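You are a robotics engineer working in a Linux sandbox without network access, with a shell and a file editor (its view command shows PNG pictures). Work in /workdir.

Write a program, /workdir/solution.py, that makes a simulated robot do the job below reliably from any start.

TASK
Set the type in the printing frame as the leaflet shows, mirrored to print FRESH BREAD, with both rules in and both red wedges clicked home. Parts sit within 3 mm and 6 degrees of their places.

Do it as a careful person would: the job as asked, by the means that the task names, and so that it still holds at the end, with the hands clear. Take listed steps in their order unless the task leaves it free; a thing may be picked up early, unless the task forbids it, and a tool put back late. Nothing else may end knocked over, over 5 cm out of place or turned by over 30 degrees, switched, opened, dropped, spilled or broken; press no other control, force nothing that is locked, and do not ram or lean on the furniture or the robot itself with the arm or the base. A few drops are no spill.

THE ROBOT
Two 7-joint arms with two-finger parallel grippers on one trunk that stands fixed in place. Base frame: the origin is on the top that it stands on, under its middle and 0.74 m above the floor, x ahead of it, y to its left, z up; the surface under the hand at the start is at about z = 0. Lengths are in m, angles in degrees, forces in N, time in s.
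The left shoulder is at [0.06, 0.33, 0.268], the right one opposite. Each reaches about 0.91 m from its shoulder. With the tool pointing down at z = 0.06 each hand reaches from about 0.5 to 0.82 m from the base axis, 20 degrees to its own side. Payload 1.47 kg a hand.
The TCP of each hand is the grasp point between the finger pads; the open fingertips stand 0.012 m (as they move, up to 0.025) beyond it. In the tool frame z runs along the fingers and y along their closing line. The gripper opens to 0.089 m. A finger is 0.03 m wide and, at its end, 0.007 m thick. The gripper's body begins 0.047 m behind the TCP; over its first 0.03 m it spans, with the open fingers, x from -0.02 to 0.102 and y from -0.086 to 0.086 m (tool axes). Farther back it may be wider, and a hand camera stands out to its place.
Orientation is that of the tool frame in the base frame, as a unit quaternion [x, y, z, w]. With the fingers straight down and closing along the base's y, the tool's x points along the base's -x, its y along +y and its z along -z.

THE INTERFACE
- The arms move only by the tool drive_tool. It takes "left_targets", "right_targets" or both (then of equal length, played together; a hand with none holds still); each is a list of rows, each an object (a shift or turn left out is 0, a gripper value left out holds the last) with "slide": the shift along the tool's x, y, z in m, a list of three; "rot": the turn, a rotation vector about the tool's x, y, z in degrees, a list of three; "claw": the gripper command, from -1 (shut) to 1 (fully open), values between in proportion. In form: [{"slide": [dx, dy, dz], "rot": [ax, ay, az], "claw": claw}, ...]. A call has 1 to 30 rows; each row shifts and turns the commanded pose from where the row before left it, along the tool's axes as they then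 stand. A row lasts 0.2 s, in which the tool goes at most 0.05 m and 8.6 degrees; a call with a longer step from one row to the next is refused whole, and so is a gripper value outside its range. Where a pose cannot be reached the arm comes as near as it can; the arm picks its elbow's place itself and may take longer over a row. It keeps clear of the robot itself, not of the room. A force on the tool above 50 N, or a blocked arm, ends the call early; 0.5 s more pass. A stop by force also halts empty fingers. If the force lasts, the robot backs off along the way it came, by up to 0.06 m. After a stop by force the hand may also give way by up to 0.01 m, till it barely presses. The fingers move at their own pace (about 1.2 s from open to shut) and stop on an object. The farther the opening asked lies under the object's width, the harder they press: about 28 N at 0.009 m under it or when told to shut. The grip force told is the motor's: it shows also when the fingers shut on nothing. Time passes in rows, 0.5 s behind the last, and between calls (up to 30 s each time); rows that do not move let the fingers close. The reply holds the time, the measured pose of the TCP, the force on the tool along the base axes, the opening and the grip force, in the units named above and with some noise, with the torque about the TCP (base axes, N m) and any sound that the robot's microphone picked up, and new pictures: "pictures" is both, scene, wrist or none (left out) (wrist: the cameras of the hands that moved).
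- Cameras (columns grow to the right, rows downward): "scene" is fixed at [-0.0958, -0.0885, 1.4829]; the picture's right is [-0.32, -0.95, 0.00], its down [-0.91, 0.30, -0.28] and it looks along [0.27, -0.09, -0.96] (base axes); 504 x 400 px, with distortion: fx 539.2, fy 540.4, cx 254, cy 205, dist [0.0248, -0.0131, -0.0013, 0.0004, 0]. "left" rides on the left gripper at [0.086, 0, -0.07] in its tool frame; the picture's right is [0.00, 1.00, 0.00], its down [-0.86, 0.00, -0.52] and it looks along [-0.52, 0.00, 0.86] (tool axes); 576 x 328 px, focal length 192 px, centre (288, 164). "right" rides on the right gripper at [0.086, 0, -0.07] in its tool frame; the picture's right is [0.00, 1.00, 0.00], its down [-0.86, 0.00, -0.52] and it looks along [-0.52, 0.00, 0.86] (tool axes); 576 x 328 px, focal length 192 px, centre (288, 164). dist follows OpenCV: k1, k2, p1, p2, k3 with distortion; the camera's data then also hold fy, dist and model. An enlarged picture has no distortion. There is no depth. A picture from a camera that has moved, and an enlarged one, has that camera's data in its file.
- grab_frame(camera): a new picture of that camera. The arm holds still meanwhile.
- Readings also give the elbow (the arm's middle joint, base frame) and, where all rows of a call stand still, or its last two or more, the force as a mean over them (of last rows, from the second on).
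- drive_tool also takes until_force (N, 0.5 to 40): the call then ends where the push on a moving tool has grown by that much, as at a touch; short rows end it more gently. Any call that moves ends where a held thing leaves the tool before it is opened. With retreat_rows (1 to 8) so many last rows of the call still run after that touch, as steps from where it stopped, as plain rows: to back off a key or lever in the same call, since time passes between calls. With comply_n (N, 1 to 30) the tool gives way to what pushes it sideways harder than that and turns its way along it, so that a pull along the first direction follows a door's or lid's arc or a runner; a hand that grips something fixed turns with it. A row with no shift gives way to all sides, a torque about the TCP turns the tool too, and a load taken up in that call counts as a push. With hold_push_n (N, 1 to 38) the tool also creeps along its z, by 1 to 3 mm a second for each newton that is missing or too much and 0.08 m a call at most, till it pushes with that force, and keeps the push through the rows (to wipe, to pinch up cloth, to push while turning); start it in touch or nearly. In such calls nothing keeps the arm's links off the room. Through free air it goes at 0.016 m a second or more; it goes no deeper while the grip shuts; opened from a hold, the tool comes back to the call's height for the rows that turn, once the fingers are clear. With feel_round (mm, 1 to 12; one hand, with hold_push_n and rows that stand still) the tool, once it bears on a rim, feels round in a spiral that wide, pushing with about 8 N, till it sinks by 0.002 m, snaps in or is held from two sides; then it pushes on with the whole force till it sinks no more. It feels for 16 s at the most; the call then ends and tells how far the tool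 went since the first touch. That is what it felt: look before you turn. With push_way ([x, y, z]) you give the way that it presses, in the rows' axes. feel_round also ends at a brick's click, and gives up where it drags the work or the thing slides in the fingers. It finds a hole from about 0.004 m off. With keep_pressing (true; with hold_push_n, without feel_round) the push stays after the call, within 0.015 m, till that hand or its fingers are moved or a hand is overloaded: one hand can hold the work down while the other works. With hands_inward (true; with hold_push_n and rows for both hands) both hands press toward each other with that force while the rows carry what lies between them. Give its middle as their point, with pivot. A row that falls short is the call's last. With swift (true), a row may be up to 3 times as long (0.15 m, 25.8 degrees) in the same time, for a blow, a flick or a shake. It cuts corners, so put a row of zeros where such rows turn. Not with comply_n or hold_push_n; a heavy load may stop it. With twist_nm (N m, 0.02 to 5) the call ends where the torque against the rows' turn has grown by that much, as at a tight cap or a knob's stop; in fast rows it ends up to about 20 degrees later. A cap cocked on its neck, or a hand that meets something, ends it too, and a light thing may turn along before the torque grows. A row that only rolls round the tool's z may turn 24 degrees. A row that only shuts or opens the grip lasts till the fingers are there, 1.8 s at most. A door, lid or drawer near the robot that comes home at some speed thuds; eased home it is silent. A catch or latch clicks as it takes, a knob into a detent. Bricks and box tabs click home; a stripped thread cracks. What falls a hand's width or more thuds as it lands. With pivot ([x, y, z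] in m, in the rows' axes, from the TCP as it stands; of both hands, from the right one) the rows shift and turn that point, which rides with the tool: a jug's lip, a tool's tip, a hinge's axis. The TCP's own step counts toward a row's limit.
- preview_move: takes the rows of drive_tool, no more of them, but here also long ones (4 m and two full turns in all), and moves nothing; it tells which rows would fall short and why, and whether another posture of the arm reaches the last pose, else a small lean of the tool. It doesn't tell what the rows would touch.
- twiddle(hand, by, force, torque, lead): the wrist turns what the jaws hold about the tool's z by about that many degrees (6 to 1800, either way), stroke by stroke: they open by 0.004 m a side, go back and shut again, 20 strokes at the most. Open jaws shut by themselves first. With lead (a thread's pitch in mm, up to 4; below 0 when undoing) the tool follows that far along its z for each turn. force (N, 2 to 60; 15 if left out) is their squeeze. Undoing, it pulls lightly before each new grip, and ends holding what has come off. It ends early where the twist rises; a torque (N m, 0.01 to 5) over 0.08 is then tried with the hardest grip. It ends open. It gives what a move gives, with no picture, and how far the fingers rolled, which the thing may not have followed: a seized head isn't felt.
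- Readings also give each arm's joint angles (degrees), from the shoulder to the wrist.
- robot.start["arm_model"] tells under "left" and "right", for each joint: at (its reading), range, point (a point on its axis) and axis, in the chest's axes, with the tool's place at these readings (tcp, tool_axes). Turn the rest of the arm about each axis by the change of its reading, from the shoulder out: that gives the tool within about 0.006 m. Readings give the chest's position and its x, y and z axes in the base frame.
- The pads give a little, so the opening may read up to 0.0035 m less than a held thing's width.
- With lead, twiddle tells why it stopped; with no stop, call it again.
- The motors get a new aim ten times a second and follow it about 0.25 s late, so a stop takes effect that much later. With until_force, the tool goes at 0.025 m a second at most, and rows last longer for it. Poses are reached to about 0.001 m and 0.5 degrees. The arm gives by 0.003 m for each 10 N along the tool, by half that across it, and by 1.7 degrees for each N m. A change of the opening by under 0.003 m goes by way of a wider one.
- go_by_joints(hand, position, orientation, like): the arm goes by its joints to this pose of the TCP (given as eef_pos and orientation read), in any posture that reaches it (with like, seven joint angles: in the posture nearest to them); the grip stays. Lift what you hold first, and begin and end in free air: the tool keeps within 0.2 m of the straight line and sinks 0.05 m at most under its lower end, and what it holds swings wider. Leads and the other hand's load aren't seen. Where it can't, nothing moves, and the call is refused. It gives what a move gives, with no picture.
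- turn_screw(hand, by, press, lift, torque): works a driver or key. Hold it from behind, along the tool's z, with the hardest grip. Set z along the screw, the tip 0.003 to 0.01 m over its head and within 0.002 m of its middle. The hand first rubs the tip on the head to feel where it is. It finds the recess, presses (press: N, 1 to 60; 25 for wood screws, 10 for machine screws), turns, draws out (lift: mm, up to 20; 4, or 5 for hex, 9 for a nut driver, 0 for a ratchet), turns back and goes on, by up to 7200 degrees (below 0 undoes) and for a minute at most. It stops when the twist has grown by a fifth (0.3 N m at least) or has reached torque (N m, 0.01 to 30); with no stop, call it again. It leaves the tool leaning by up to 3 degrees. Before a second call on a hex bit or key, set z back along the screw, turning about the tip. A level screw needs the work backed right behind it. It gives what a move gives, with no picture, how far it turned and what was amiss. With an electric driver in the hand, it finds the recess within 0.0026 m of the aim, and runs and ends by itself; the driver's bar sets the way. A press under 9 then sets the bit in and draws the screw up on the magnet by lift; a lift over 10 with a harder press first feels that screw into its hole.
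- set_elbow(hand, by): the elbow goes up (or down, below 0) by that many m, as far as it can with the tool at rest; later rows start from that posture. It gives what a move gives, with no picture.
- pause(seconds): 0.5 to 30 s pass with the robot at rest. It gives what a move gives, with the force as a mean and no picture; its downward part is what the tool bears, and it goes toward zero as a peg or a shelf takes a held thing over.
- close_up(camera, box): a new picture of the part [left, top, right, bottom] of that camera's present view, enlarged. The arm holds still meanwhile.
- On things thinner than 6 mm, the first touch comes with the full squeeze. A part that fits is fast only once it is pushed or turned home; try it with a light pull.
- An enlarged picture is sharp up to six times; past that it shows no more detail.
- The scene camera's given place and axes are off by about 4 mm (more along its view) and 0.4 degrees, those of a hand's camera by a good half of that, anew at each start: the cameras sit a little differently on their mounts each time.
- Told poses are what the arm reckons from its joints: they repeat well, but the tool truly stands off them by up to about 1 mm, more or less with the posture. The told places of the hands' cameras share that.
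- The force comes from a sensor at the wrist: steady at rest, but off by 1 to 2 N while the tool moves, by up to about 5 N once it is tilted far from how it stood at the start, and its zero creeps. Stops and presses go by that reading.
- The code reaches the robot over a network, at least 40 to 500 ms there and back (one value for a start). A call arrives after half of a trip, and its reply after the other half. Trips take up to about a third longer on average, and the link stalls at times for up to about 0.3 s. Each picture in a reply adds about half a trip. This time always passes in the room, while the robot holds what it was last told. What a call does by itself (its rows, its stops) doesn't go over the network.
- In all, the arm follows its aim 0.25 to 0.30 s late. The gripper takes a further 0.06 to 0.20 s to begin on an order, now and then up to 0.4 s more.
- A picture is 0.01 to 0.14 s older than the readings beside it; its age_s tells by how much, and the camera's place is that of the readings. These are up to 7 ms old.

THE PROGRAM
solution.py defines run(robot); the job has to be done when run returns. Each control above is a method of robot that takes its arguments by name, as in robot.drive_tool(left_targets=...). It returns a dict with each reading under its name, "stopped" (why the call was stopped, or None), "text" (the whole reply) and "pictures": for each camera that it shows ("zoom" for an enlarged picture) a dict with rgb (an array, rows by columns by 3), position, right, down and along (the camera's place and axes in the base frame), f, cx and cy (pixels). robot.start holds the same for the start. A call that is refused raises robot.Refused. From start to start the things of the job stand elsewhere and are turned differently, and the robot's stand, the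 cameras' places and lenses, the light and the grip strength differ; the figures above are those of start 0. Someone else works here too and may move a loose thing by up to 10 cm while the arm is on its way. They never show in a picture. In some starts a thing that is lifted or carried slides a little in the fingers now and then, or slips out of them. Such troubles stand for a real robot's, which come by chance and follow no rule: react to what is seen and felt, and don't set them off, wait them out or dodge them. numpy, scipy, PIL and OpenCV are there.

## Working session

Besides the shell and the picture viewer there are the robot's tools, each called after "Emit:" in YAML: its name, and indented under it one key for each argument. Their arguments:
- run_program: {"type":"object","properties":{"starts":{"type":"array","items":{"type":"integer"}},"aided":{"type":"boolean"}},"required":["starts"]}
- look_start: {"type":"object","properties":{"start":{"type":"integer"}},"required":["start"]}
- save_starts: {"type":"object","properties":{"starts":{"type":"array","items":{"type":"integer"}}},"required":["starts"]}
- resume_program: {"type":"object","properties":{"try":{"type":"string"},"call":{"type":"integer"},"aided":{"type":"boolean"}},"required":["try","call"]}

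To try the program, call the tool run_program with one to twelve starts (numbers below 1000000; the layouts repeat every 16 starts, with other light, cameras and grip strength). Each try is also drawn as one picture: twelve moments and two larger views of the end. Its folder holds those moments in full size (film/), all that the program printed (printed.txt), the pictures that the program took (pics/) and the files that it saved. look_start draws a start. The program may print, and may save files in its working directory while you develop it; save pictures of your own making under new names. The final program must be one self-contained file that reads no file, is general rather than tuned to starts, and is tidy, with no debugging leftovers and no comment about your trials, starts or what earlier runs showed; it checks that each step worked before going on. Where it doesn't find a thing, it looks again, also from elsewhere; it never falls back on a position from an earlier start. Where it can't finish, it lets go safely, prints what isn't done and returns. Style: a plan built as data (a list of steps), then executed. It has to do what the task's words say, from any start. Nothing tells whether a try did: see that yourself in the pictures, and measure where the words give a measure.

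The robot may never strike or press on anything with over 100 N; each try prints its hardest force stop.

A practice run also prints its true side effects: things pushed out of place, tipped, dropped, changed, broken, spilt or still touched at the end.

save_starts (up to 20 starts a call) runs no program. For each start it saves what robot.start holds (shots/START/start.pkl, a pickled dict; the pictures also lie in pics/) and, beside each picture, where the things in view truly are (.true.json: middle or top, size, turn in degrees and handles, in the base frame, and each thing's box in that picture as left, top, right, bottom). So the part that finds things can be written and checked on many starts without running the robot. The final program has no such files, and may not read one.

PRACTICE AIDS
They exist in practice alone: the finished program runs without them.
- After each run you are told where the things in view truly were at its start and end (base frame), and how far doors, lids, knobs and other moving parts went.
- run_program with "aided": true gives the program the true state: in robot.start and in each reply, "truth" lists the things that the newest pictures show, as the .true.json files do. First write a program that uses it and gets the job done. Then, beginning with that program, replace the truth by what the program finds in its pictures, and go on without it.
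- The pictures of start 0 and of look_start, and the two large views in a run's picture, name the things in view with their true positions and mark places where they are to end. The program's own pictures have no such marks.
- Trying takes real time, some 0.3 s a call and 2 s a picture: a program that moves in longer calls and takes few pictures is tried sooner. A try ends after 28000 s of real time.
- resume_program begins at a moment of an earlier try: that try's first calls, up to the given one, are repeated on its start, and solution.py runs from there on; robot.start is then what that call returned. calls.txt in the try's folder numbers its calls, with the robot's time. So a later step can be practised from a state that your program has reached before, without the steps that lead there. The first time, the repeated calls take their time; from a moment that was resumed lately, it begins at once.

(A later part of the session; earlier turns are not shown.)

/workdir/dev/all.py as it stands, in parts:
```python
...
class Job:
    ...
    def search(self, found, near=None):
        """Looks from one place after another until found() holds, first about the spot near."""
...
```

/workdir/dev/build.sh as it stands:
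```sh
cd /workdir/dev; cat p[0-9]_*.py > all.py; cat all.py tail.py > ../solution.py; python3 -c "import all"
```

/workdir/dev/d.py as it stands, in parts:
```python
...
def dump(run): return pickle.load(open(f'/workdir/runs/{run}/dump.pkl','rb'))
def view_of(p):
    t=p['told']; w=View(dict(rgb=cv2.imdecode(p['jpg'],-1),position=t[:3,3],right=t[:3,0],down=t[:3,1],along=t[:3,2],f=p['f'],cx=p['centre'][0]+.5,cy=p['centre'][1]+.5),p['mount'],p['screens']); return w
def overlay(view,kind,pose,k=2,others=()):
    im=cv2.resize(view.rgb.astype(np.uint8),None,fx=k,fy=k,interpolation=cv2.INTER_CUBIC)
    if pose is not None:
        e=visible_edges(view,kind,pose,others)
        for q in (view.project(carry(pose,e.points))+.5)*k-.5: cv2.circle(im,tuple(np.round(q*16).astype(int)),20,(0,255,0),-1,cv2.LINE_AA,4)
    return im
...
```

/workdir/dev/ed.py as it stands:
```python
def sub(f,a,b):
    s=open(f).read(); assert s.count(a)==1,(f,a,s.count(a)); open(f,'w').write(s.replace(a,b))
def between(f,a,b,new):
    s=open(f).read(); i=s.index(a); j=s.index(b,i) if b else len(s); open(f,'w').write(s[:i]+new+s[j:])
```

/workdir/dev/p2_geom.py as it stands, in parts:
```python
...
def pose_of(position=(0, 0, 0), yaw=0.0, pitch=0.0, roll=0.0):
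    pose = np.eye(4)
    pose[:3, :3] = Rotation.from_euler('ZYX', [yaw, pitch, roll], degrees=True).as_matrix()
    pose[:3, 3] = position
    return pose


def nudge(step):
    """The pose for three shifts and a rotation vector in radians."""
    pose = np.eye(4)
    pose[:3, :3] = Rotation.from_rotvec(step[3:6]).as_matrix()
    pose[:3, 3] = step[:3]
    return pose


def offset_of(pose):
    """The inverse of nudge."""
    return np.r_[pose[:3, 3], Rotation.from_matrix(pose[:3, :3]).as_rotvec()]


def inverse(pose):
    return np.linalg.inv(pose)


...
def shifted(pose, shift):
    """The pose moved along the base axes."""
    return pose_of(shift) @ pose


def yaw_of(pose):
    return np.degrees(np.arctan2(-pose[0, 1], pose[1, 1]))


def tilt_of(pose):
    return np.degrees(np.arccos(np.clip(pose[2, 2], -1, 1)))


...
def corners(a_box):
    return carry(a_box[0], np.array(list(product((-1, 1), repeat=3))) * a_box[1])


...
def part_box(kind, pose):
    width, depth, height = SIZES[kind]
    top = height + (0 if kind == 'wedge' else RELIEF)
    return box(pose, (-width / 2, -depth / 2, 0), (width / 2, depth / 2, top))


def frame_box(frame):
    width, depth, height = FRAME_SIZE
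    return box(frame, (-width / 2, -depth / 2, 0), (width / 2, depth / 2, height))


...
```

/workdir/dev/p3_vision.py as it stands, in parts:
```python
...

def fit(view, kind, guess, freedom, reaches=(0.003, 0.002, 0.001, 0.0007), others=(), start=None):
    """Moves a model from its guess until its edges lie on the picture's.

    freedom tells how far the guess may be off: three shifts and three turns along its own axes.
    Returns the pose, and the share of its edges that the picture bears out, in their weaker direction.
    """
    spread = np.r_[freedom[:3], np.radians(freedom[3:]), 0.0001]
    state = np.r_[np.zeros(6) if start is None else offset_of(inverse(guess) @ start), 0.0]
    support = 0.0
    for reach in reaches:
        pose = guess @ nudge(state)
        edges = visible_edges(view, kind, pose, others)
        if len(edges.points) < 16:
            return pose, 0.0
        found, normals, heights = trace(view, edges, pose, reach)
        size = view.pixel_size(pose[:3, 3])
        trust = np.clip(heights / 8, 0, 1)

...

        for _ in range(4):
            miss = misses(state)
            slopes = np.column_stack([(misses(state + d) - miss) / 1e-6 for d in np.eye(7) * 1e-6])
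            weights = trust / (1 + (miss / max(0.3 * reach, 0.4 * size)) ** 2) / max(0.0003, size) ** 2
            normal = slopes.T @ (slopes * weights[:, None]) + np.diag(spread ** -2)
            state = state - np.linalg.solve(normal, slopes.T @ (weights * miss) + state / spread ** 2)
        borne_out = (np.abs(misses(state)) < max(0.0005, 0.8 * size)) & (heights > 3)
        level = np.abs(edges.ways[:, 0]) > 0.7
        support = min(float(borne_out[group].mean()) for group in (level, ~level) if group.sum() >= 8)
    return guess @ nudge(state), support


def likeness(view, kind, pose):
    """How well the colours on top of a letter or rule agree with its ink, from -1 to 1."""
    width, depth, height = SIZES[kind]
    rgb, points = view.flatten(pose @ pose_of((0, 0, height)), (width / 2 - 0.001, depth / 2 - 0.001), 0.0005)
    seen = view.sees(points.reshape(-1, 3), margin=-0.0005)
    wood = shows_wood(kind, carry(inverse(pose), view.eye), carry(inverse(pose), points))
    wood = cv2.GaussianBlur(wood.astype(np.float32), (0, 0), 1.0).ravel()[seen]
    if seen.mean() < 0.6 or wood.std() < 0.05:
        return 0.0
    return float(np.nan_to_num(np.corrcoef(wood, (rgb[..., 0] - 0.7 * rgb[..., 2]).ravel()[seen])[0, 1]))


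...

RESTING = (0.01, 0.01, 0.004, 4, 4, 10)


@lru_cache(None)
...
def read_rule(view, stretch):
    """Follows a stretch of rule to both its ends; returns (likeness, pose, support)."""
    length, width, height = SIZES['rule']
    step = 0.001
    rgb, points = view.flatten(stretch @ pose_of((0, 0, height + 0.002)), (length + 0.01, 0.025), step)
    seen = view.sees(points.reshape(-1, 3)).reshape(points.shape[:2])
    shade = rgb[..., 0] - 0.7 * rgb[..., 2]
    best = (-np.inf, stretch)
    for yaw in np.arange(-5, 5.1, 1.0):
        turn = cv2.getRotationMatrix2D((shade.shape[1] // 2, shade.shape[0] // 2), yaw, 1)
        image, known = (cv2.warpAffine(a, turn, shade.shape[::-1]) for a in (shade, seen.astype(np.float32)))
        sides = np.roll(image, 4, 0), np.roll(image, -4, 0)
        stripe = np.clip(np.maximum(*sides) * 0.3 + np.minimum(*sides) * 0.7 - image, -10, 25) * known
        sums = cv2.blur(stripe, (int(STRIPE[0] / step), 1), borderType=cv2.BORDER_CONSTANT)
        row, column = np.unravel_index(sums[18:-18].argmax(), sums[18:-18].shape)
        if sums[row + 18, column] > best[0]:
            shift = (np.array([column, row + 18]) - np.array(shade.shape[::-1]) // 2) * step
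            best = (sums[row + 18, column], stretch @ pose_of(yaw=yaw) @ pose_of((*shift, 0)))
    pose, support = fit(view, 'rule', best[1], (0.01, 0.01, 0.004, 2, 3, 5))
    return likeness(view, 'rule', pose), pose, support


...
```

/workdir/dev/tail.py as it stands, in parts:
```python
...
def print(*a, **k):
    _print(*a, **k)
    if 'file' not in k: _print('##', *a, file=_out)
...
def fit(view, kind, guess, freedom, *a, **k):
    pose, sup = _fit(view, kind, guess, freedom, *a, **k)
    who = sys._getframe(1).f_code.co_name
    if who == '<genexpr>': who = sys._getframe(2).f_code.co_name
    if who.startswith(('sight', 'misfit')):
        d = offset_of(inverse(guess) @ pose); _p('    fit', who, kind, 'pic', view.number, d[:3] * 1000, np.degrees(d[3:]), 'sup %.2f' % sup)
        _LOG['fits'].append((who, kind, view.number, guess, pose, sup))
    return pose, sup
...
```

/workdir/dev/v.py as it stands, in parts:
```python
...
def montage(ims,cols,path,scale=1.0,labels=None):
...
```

```bash
cd /workdir/dev && mkdir -p old1 && cp p*.py tail.py old1/ && cat > ed1.py <<'EOF'
from ed import *
sub('p2_geom.py', '''def frame_box(frame):''', '''FACES = {'foot': pose_of(), 'left side': pose_of(pitch=-90), 'right side': pose_of(pitch=90),
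         'near end': pose_of(roll=90), 'far end': pose_of(roll=-90), 'top': pose_of(pitch=180)}


def face_of(pose):
    """The face that a part lies on."""
    return max(FACES, key=lambda face: FACES[face][2, :3] @ pose[2, :3])


@lru_cache(None)
def laid(kind, face):
    """A part lying on one of its faces at the origin: its pose, and its sizes along the base axes."""
    tips = corners(part_box(kind, FACES[face]))
    low, high = tips.min(0), tips.max(0)
    return shifted(FACES[face], (*-(low + high)[:2] / 2, -low[2])), high - low


def footing(kind, pose):
    """The pose of the patch of ground that a part lies on."""
    return pose @ inverse(laid(kind, face_of(pose))[0])


def levelled(kind, pose):
    """The pose of a part, without a tilt too small to be told from none."""
    ground = footing(kind, pose)
    return pose if tilt_of(ground) > 3.5 else pose_of(ground[:3, 3], yaw_of(ground)) @ inverse(ground) @ pose


def frame_box(frame):''')
between('p3_vision.py', "        level = np.abs(edges.ways[:, 0]) > 0.7", "def likeness", '''        runs, upright = np.abs(edges.ways).argmax(1), np.abs(pose[2, :3]).argmax()
        support = min(borne_out[runs == axis].sum() / max(4, (runs == axis).sum()) for axis in {0, 1, 2} - {upright})
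    return guess @ nudge(state), float(support)


def best_fit(view, kind, guesses, freedom, **options):
    """The best of the fits from several guesses; a convincing one ends the search."""
    fits = []
    for guess in guesses:
        fits.append(fit(view, kind, guess, freedom, **options))
        if fits[-1][1] > 0.9:
            break
    return max(fits, key=lambda result: result[1])


def slid(pose, shifts, pitches=(0,)):
    """A part's pose, shifted along its row and rocked about its middle in several ways."""
    middle = pose_of((0, 0, 0.015))
    return [pose @ middle @ pose_of((x, 0, 0), pitch=pitch) @ inverse(middle) for pitch in pitches for x in shifts]


''')
sub('p3_vision.py', "def fit(view, kind, guess, freedom, reaches=(0.003, 0.002, 0.001, 0.0007), others=(), start=None):", "def fit(view, kind, guess, freedom, reaches=(0.003, 0.002, 0.001, 0.0007), others=()):")
sub('p3_vision.py', "    state = np.r_[np.zeros(6) if start is None else offset_of(inverse(guess) @ start), 0.0]\n    support = 0.0\n", "    state, support = np.zeros(7), 0.0       # the move from the guess, and how far the edges seem to bleed\n")
sub('p3_vision.py', "    pose, support = fit(view, 'rule', best[1], (0.01, 0.01, 0.004, 2, 3, 5))", "    pose, support = best_fit(view, 'rule', slid(best[1], SHIFTS), (0.01, 0.01, 0.004, 2, 3, 5))")
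sub('p3_vision.py', "RESTING = (0.01, 0.01, 0.004, 4, 4, 10)\n", "RESTING = (0.01, 0.01, 0.004, 4, 4, 10)\nSHIFTS = (0, -0.004, 0.004, -0.008, 0.008, -0.012, 0.012)\n")
EOF
python3 ed1.py && sh build.sh && cat > t20.py <<'EOF'
from d import *
import sys, json, time
for run in ['012_start7']+[f'013_start{i}' for i in (0,2,3,4,6,8)]:
    D=dump(run); seen=set()
    out=[]
    for who,kind,n,guess,pose,sup in D['fits']:
        if who!='sight_load' or n in seen: continue
        seen.add(n); w=view_of(D['pics'][n]); t=time.time()
        fr=(0.004,0.001,0.002,0.7,1 if kind=='wedge' else 3,0.7)
        p,s=best_fit(w,kind,slid(guess,SHIFTS,(0,-8,8,-16,16)),fr)
        d=offset_of(inverse(guess)@p)
        if kind in('rule','wedge') or s<0.9 or abs(d[0])>0.001: print(run,n,kind,'old %.2f'%sup,'new %.2f'%s,d[:3]*1000,np.degrees(d[3:]),'%.2fs'%(time.time()-t))
EOF
python3 t20.py
```

```text
012_start7 82 F old 0.83 new 0.83 [-0.74 -0.55  0.47] [-0.42  0.1  -0.17] 0.56s
012_start7 112 R old 0.95 new 0.95 [ 1.46 -1.2   0.4 ] [-0.12 -0.31  0.03] 0.02s
012_start7 123 E old 0.93 new 0.93 [ 2.1  -1.    0.46] [-0.25 -0.22  0.  ] 0.02s
012_start7 140 wedge old 1.00 new 1.00 [ 0.05 -0.75  0.08] [0.24 0.34 0.15] 0.01s
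012_start7 145 wedge old 1.00 new 1.00 [ 0.62 -0.68 -1.61] [0.25 0.4  0.34] 0.01s
012_start7 150 rule old 0.61 new 0.91 [ 0.75 -0.88  0.59] [ 0.28  0.76 -0.08] 0.02s
012_start7 155 rule old 0.68 new 0.92 [ 1.4  -0.86  1.11] [ 0.11 -0.71  0.04] 0.04s
013_start0 72 R old 0.85 new 0.89 [ 0.77 -0.5   0.63] [-0.2   0.05  0.16] 0.52s
013_start0 87 H old 0.73 new 0.73 [ 0.36 -0.25 -0.42] [-0.22  1.24 -0.12] 0.52s
013_start0 97 R old 0.78 new 0.79 [0.57 0.13 0.13] [ 0.1   0.23 -0.16] 0.57s
013_start0 102 E old 0.84 new 0.86 [-0.37 -0.04 -0.37] [-0.08  0.35 -0.2 ] 0.52s
013_start0 112 D old 0.81 new 0.82 [-0.8  -0.49  0.4 ] [-0.35  0.35  0.23] 0.50s
013_start0 117 wedge old 0.56 new 0.98 [-3.01 -1.47  4.02] [  0.19 -14.61  -0.01] 0.23s
013_start0 122 wedge old 0.62 new 1.00 [-1.85 -1.24  3.79] [  0.19 -14.75  -0.15] 0.24s
013_start0 127 rule old 0.93 new 0.93 [ 0.56 -0.42  0.05] [ 0.04  0.32 -0.07] 0.02s
013_start0 132 rule old 0.93 new 0.92 [-0.31 -0.14  0.13] [ 0.11  0.29 -0.17] 0.02s
013_start2 66 F old 0.83 new 0.83 [0.18 0.01 0.76] [-0.36 -0.15 -0.18] 0.52s
013_start2 71 R old 0.80 new 0.82 [-0.85  0.19  0.21] [-0.07  0.33  0.1 ] 0.51s
013_start2 76 E old 0.84 new 0.85 [ 0.79 -0.15 -0.08] [-0.36  0.96 -0.01] 0.55s
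013_start2 82 S old 0.83 new 0.84 [-1.32 -0.05 -0.06] [ 0.06 -0.27 -0.01] 0.64s
013_start2 88 H old 0.76 new 0.77 [-0.48  0.04 -0.04] [-0.29 -0.68  0.31] 0.61s
013_start2 93 B old 0.81 new 0.81 [ 0.01 -0.05  1.23] [-0.18 -0.52  0.15] 0.65s
013_start2 98 R old 0.75 new 0.75 [-0.87  0.2   0.12] [ 0.2  -0.25 -0.  ] 0.64s
013_start2 103 E old 0.86 new 0.86 [-0.31 -0.23  1.27] [-0.47 -0.3  -0.25] 0.67s
013_start2 108 A old 0.72 new 0.72 [-0.59  0.32  0.64] [-0.15 -0.21  0.17] 0.63s
013_start2 113 D old 0.76 new 0.77 [-1.12 -0.37 -0.75] [-0.36  1.95  0.24] 0.51s
013_start2 118 wedge old 0.62 new 0.61 [-0.06  0.38 -1.21] [0.25 0.57 0.07] 0.37s
013_start2 123 wedge old 0.64 new 0.70 [-0.64  0.48 -1.91] [ 0.03 -6.14 -0.24] 0.36s
013_start2 128 rule old 0.93 new 0.92 [ 1.68  0.09 -1.15] [-0.26  1.3   0.  ] 0.04s
013_start2 133 rule old 0.86 new 0.92 [0.11 0.24 1.05] [ 0.1   0.33 -0.07] 0.02s
013_start3 101 F old 0.83 new 0.84 [ 1.14 -0.01 -1.36] [-0.4  -0.06 -0.43] 0.47s
013_start3 106 R old 0.80 new 0.80 [-0.18 -0.09 -0.49] [-0.4   0.54  0.01] 0.50s
013_start3 111 E old 0.81 new 0.82 [-0.43  1.44 -1.91] [-0.15  0.97  0.02] 0.54s
013_start3 116 S old 0.76 new 0.76 [ 1.    0.87 -0.15] [0.18 0.15 0.16] 0.51s
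013_start3 121 H old 0.73 new 0.73 [ 0.33 -0.25 -1.11] [-0.55  0.65 -0.25] 0.49s
013_start3 126 B old 0.83 new 0.83 [ 0.27  0.25 -0.92] [-0.4   0.45 -0.36] 0.52s
013_start3 131 R old 0.82 new 0.82 [-1.11  0.29 -0.76] [-0.16  0.19 -0.17] 0.51s
013_start3 137 E old 0.85 new 0.85 [-0.59  0.88 -0.44] [-0.18 -0.04  0.01] 0.55s
013_start3 142 A old 0.59 new 0.61 [0.82 1.13 0.56] [-0.17 -4.96  0.4 ] 0.51s
013_start3 147 D old 0.76 new 0.77 [-1.34  1.16  0.58] [ 0.06 -0.69 -0.06] 0.52s
013_start3 153 wedge old 1.00 new 1.00 [-1.75  0.61 -0.09] [-0.37 -0.01 -0.24] 0.01s
013_start3 159 wedge old 1.00 new 1.00 [ 0.06  1.03 -1.03] [-0.26 -0.21  0.04] 0.01s
013_start3 164 rule old 0.95 new 0.92 [-0.55  0.95 -0.06] [-0.44 -0.8   0.13] 0.02s
013_start3 169 rule old 0.96 new 0.92 [1.02 0.78 1.89] [-0.34 -0.47  0.1 ] 0.02s
013_start4 108 F old 0.88 new 0.88 [ 1.26  0.18 -2.5 ] [-0.31  1.57 -0.34] 0.52s
013_start4 113 R old 0.72 new 0.74 [0.15 0.91 0.91] [ 0.02 -0.02  0.06] 0.51s
013_start4 118 E old 0.86 new 0.86 [0.7  1.03 0.3 ] [-0.02 -0.39 -0.25] 0.55s
013_start4 123 S old 0.86 new 0.87 [ 0.48  1.08 -0.51] [ 0.11 -0.32 -0.19] 0.52s
013_start4 128 H old 0.74 new 0.76 [-0.83  0.86 -0.07] [-0.07  6.36 -0.22] 0.49s
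013_start4 133 B old 0.82 new 0.82 [ 0.86  0.99 -0.02] [ 0.25  0.06 -0.13] 0.50s
013_start4 138 R old 0.82 new 0.82 [-0.31  0.09 -1.26] [-0.3   1.07  0.08] 0.50s
013_start4 144 E old 0.86 new 0.86 [1.22 0.07 0.09] [-0.61 -4.3  -0.43] 0.51s
013_start4 149 A old 0.62 new 0.64 [ 0.26  0.96 -0.06] [ 0.04 -3.63  0.28] 0.51s
013_start4 154 D old 0.78 new 0.78 [1.32 1.05 0.08] [-0.27 -0.31 -0.25] 0.50s
013_start4 159 wedge old 1.00 new 1.00 [-0.66  0.25 -0.6 ] [-0.09 -0.39 -0.08] 0.01s
013_start4 166 wedge old 1.00 new 0.92 [-0.9   0.36 -2.89] [-1.56 -0.85 -0.92] 0.01s
013_start4 171 rule old 0.14 new 0.92 [-9.75  0.53 -1.07] [-0.37 -0.13  0.02] 0.06s
013_start4 174 rule old 0.96 new 0.92 [0.42 0.28 0.81] [-0.22  0.56 -0.21] 0.02s
013_start4 246 rule old 0.82 new 0.96 [-0.51  0.84 -3.56] [-0.29 -1.2   0.09] 0.11s
013_start4 251 rule old 0.07 new 0.75 [-3.35  0.39 -1.58] [-1.12 -1.01 -0.1 ] 0.48s
013_start4 253 rule old 0.95 new 0.92 [-2.23  0.51 -1.13] [-0.35 -0.58  0.03] 0.01s
013_start6 83 F old 0.83 new 0.83 [ 0.66 -0.04  0.42] [ 0.21 -0.47  0.07] 0.52s
013_start6 88 R old 0.80 new 0.80 [ 1.14 -0.38 -0.28] [-0.04  0.45 -0.1 ] 0.49s
013_start6 93 E old 0.83 new 0.86 [-0.92  0.05  0.13] [-0.38 -1.71 -0.63] 0.50s
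013_start6 98 S old 0.77 new 0.76 [-0.1  -0.04  0.08] [ 0.02 -0.12 -0.24] 0.51s
013_start6 103 H old 0.72 new 0.72 [ 0.69 -0.06 -0.25] [-0.4   0.13 -0.48] 0.50s
013_start6 108 B old 0.80 new 0.82 [-0.84  0.28  0.81] [-0.25 -0.56 -0.19] 0.50s
013_start6 113 R old 0.80 new 0.80 [-1.89 -0.06  0.35] [-0.24  0.63  0.04] 0.48s
013_start6 118 E old 0.82 new 0.82 [-0.84  0.79  1.79] [ 1.22 -0.41 -0.31] 0.50s
013_start6 123 A old 0.74 new 0.74 [-0.43  0.23  0.44] [-0.3  -0.19 -0.02] 0.52s
013_start6 128 D old 0.81 new 0.82 [-0.73 -0.05  0.36] [-0.34 -0.54 -0.02] 0.50s
013_start6 133 wedge old 0.56 new 0.98 [-2.61 -1.17  4.72] [  0.19 -14.5   -0.16] 0.23s
013_start6 138 wedge old 0.61 new 0.73 [ 1.9  -1.17  5.42] [-0.15 14.   -0.04] 0.36s
013_start6 143 rule old 0.62 new 0.92 [-5.91  0.07 -1.47] [-0.61 -0.58 -0.11] 0.03s
013_start6 149 rule old 0.81 new 0.84 [ 4.76 -0.15  2.44] [ 0.06 -2.97 -0.14] 0.49s
013_start6 151 rule old 0.86 new 0.88 [ 1.12  0.22 13.74] [-0.25  4.48  0.14] 0.48s
013_start6 153 rule old 0.27 new 0.92 [ 1.11  0.3  13.1 ] [-0.09  3.49 -0.15] 0.04s
013_start6 155 rule old 0.93 new 0.94 [-1.11  0.19  0.17] [ 0.17 -0.07 -0.16] 0.01s
013_start6 185 rule old 0.93 new 0.95 [ 0.83  0.81 -1.69] [-0.2  -0.8  -0.17] 0.07s
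013_start8 103 F old 0.82 new 0.82 [-0.35 -0.27  0.95] [-0.13  0.45 -0.33] 0.45s
013_start8 108 R old 0.78 new 0.80 [-2.91 -0.02  1.16] [ 0.2   6.51 -0.22] 0.48s
013_start8 113 E old 0.91 new 0.91 [-1.11 -0.76  0.29] [ 0.07  0.29 -0.47] 0.01s
013_start8 133 R old 0.75 new 0.76 [ 0.21 -0.62 -0.23] [-0.5   0.29  0.07] 0.51s
013_start8 143 A old 0.97 new 0.97 [ 1.35 -1.36 -0.06] [-0.59 -0.22 -0.02] 0.01s
013_start8 148 D old 0.96 new 0.96 [-1.05 -0.84  0.61] [-0.31  0.14 -0.34] 0.01s
013_start8 153 wedge old 1.00 new 1.00 [-0.13 -1.12 -0.01] [0.23 0.36 0.16] 0.01s
013_start8 158 wedge old 1.00 new 1.00 [ 2.22 -0.89 -1.34] [-0.34 -0.22 -0.51] 0.01s
013_start8 165 rule old 0.50 new 0.92 [ 2.2  -0.82  0.27] [-0.05 -0.55 -0.39] 0.01s
013_start8 176 rule old 0.71 new 0.92 [ 1.75 -0.69  0.25] [ 0.2   0.82 -0.21] 0.01s
```

```bash
cd /workdir/dev && cat > t21.py <<'EOF'
from d import *
ims=[];names=[]
for run,n in [('013_start0',117),('013_start6',133),('013_start6',138),('013_start2',118),('013_start3',153),('013_start4',128)]:
    D=dump(run); who,kind,_,guess,pose,sup=[f for f in D['fits'] if f[2]==n][0]
    w=view_of(D['pics'][n]); ims.append(overlay(w,kind,pose)); names.append(f'{run} {n}')
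v.montage(ims,2,'/tmp/a.png',0.7,names)
EOF
python3 t21.py
```

```text
(no output)
```

View /tmp/a.png

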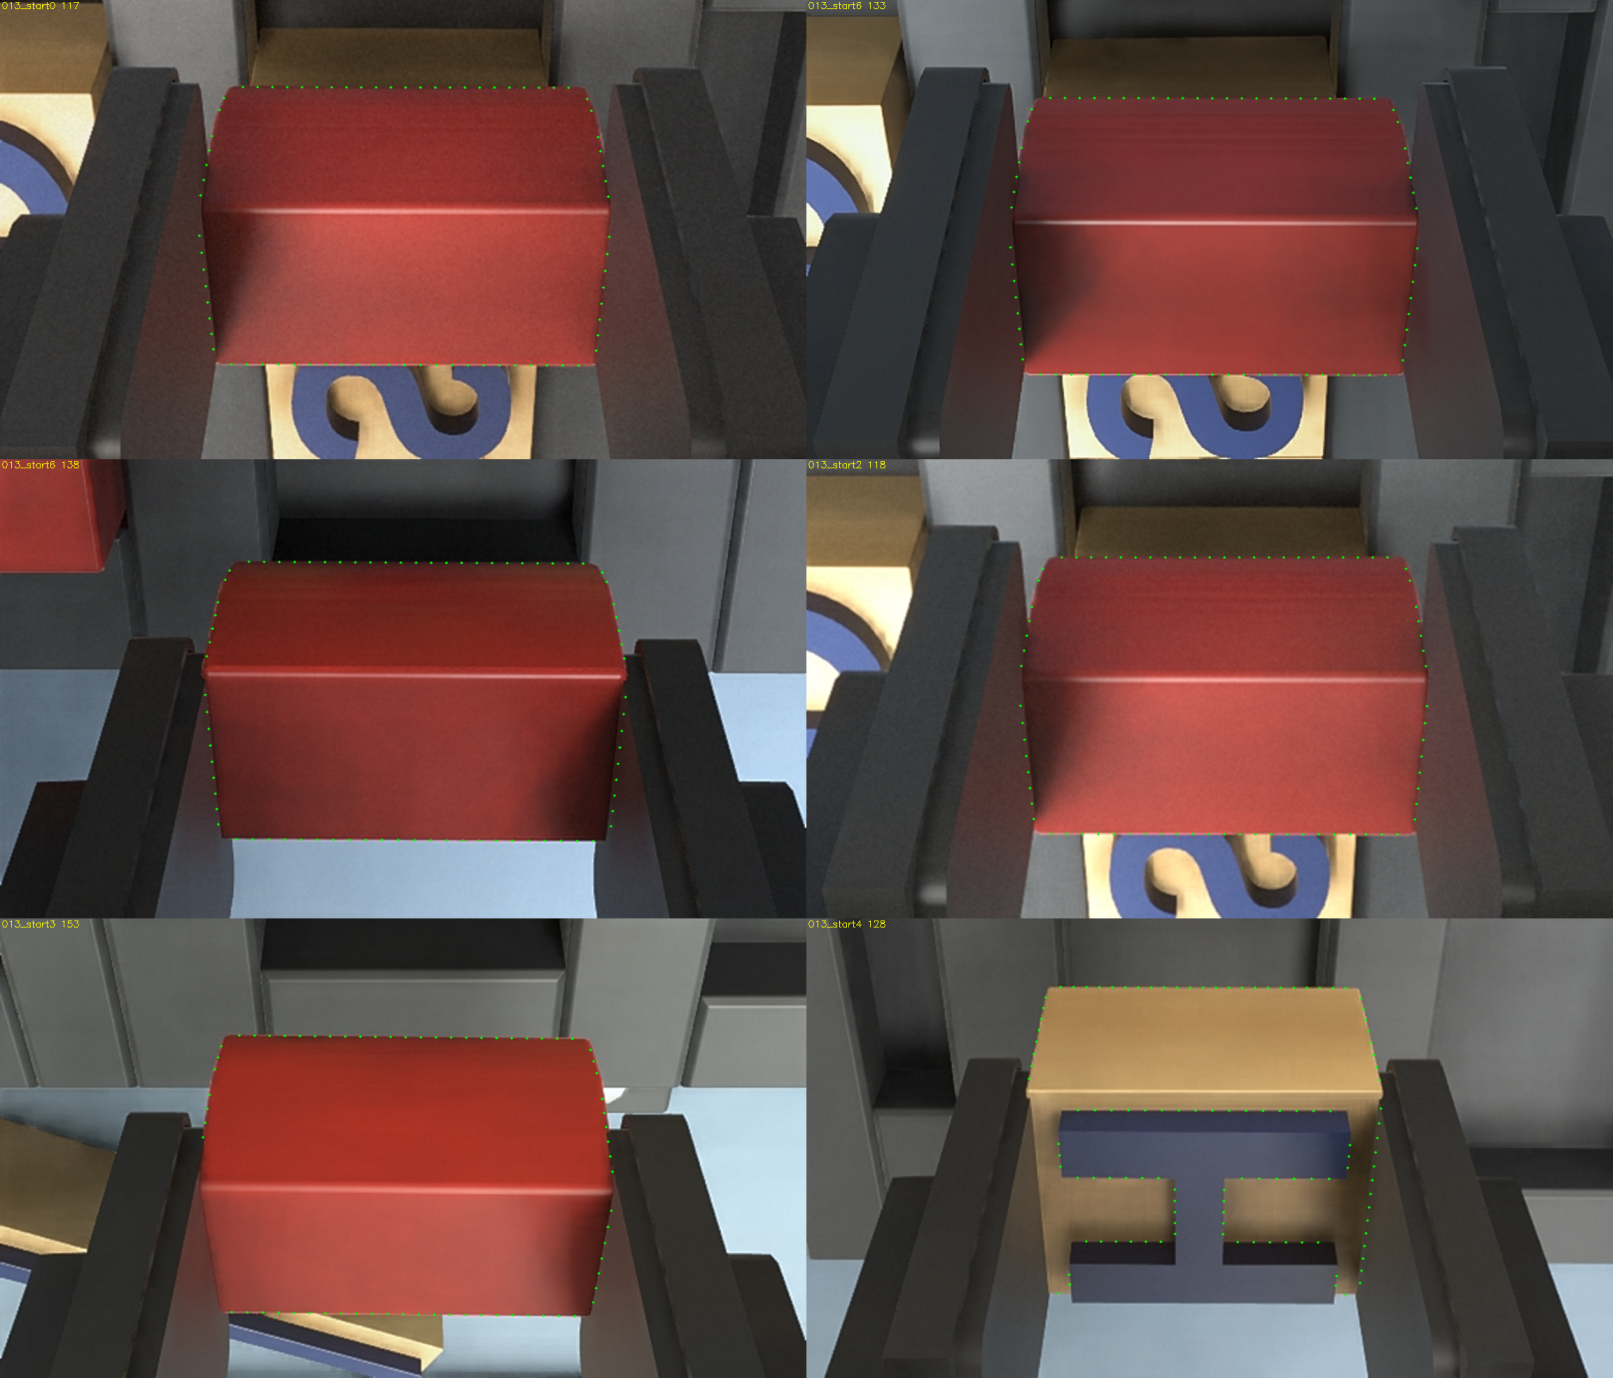

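```bash
cd /workdir/dev && python3 -c "
from d import *
D=dump('013_start5')
for i in range(134,159): print(i,D['pics'][i]['who'],round(D['pics'][i]['f']),D['pics'][i]['told'][:3,3]*1000)
"; python3 d.py 013_start5 137,138,139,140,141,142,143,146,147,149,155,157 3 0.5
```

```text
134 ['look', 'sight_frame'] 480 [287.8 122.7 157.7]
135 ['look', 'misfit'] 1142 [287.9 122.7 157.7]
136 ['look', 'identify'] 537 [-91.7 149.  133.2]
137 ['scan', 'search'] 557 [177.9   5.2 410.5]
138 ['look', 'identify'] 1142 [177.9   5.2 410.5]
139 ['look', 'identify'] 1142 [177.9   5.2 410.5]
140 ['look', 'identify'] 681 [177.9   5.2 410.5]
141 ['look', 'identify'] 566 [261.6 167.5 157.5]
142 ['look', 'sight_load'] 1030 [231.4 122.4 152.9]
143 ['look', 'identify'] 610 [399.7 119.4 155.2]
144 ['look', 'sight_load'] 927 [232.9 -49.9 153.8]
145 ['look', 'sight_frame'] 355 [232.9 -49.9 153.8]
146 ['look', 'identify'] 593 [400.  118.5 150.1]
147 ['look', 'sight_load'] 927 [231.9 -49.8 153.1]
148 ['look', 'sight_frame'] 354 [232.  -49.7 153.2]
149 ['look', 'identify'] 596 [398.9 119.9 151.6]
150 ['look', 'sight_load'] 927 [231.4 -48.9 153.9]
151 ['look', 'sight_frame'] 353 [231.5 -48.8 153.9]
152 ['look', 'sight_frame'] 365 [232.4 -55.  157.6]
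153 ['look', 'misfit'] 1149 [232.4 -55.  157.4]
154 ['look', 'identify'] 698 [231.7 118.8 159.6]
155 ['look', 'identify'] 598 [222.  -52.  168.3]
156 ['look', 'sight_load'] 959 [232.4 122.2 153.4]
157 ['look', 'identify'] 634 [399.5 119.5 164.4]
158 ['look', 'sight_load'] 927 [233.3 -48.9 154.8]
```

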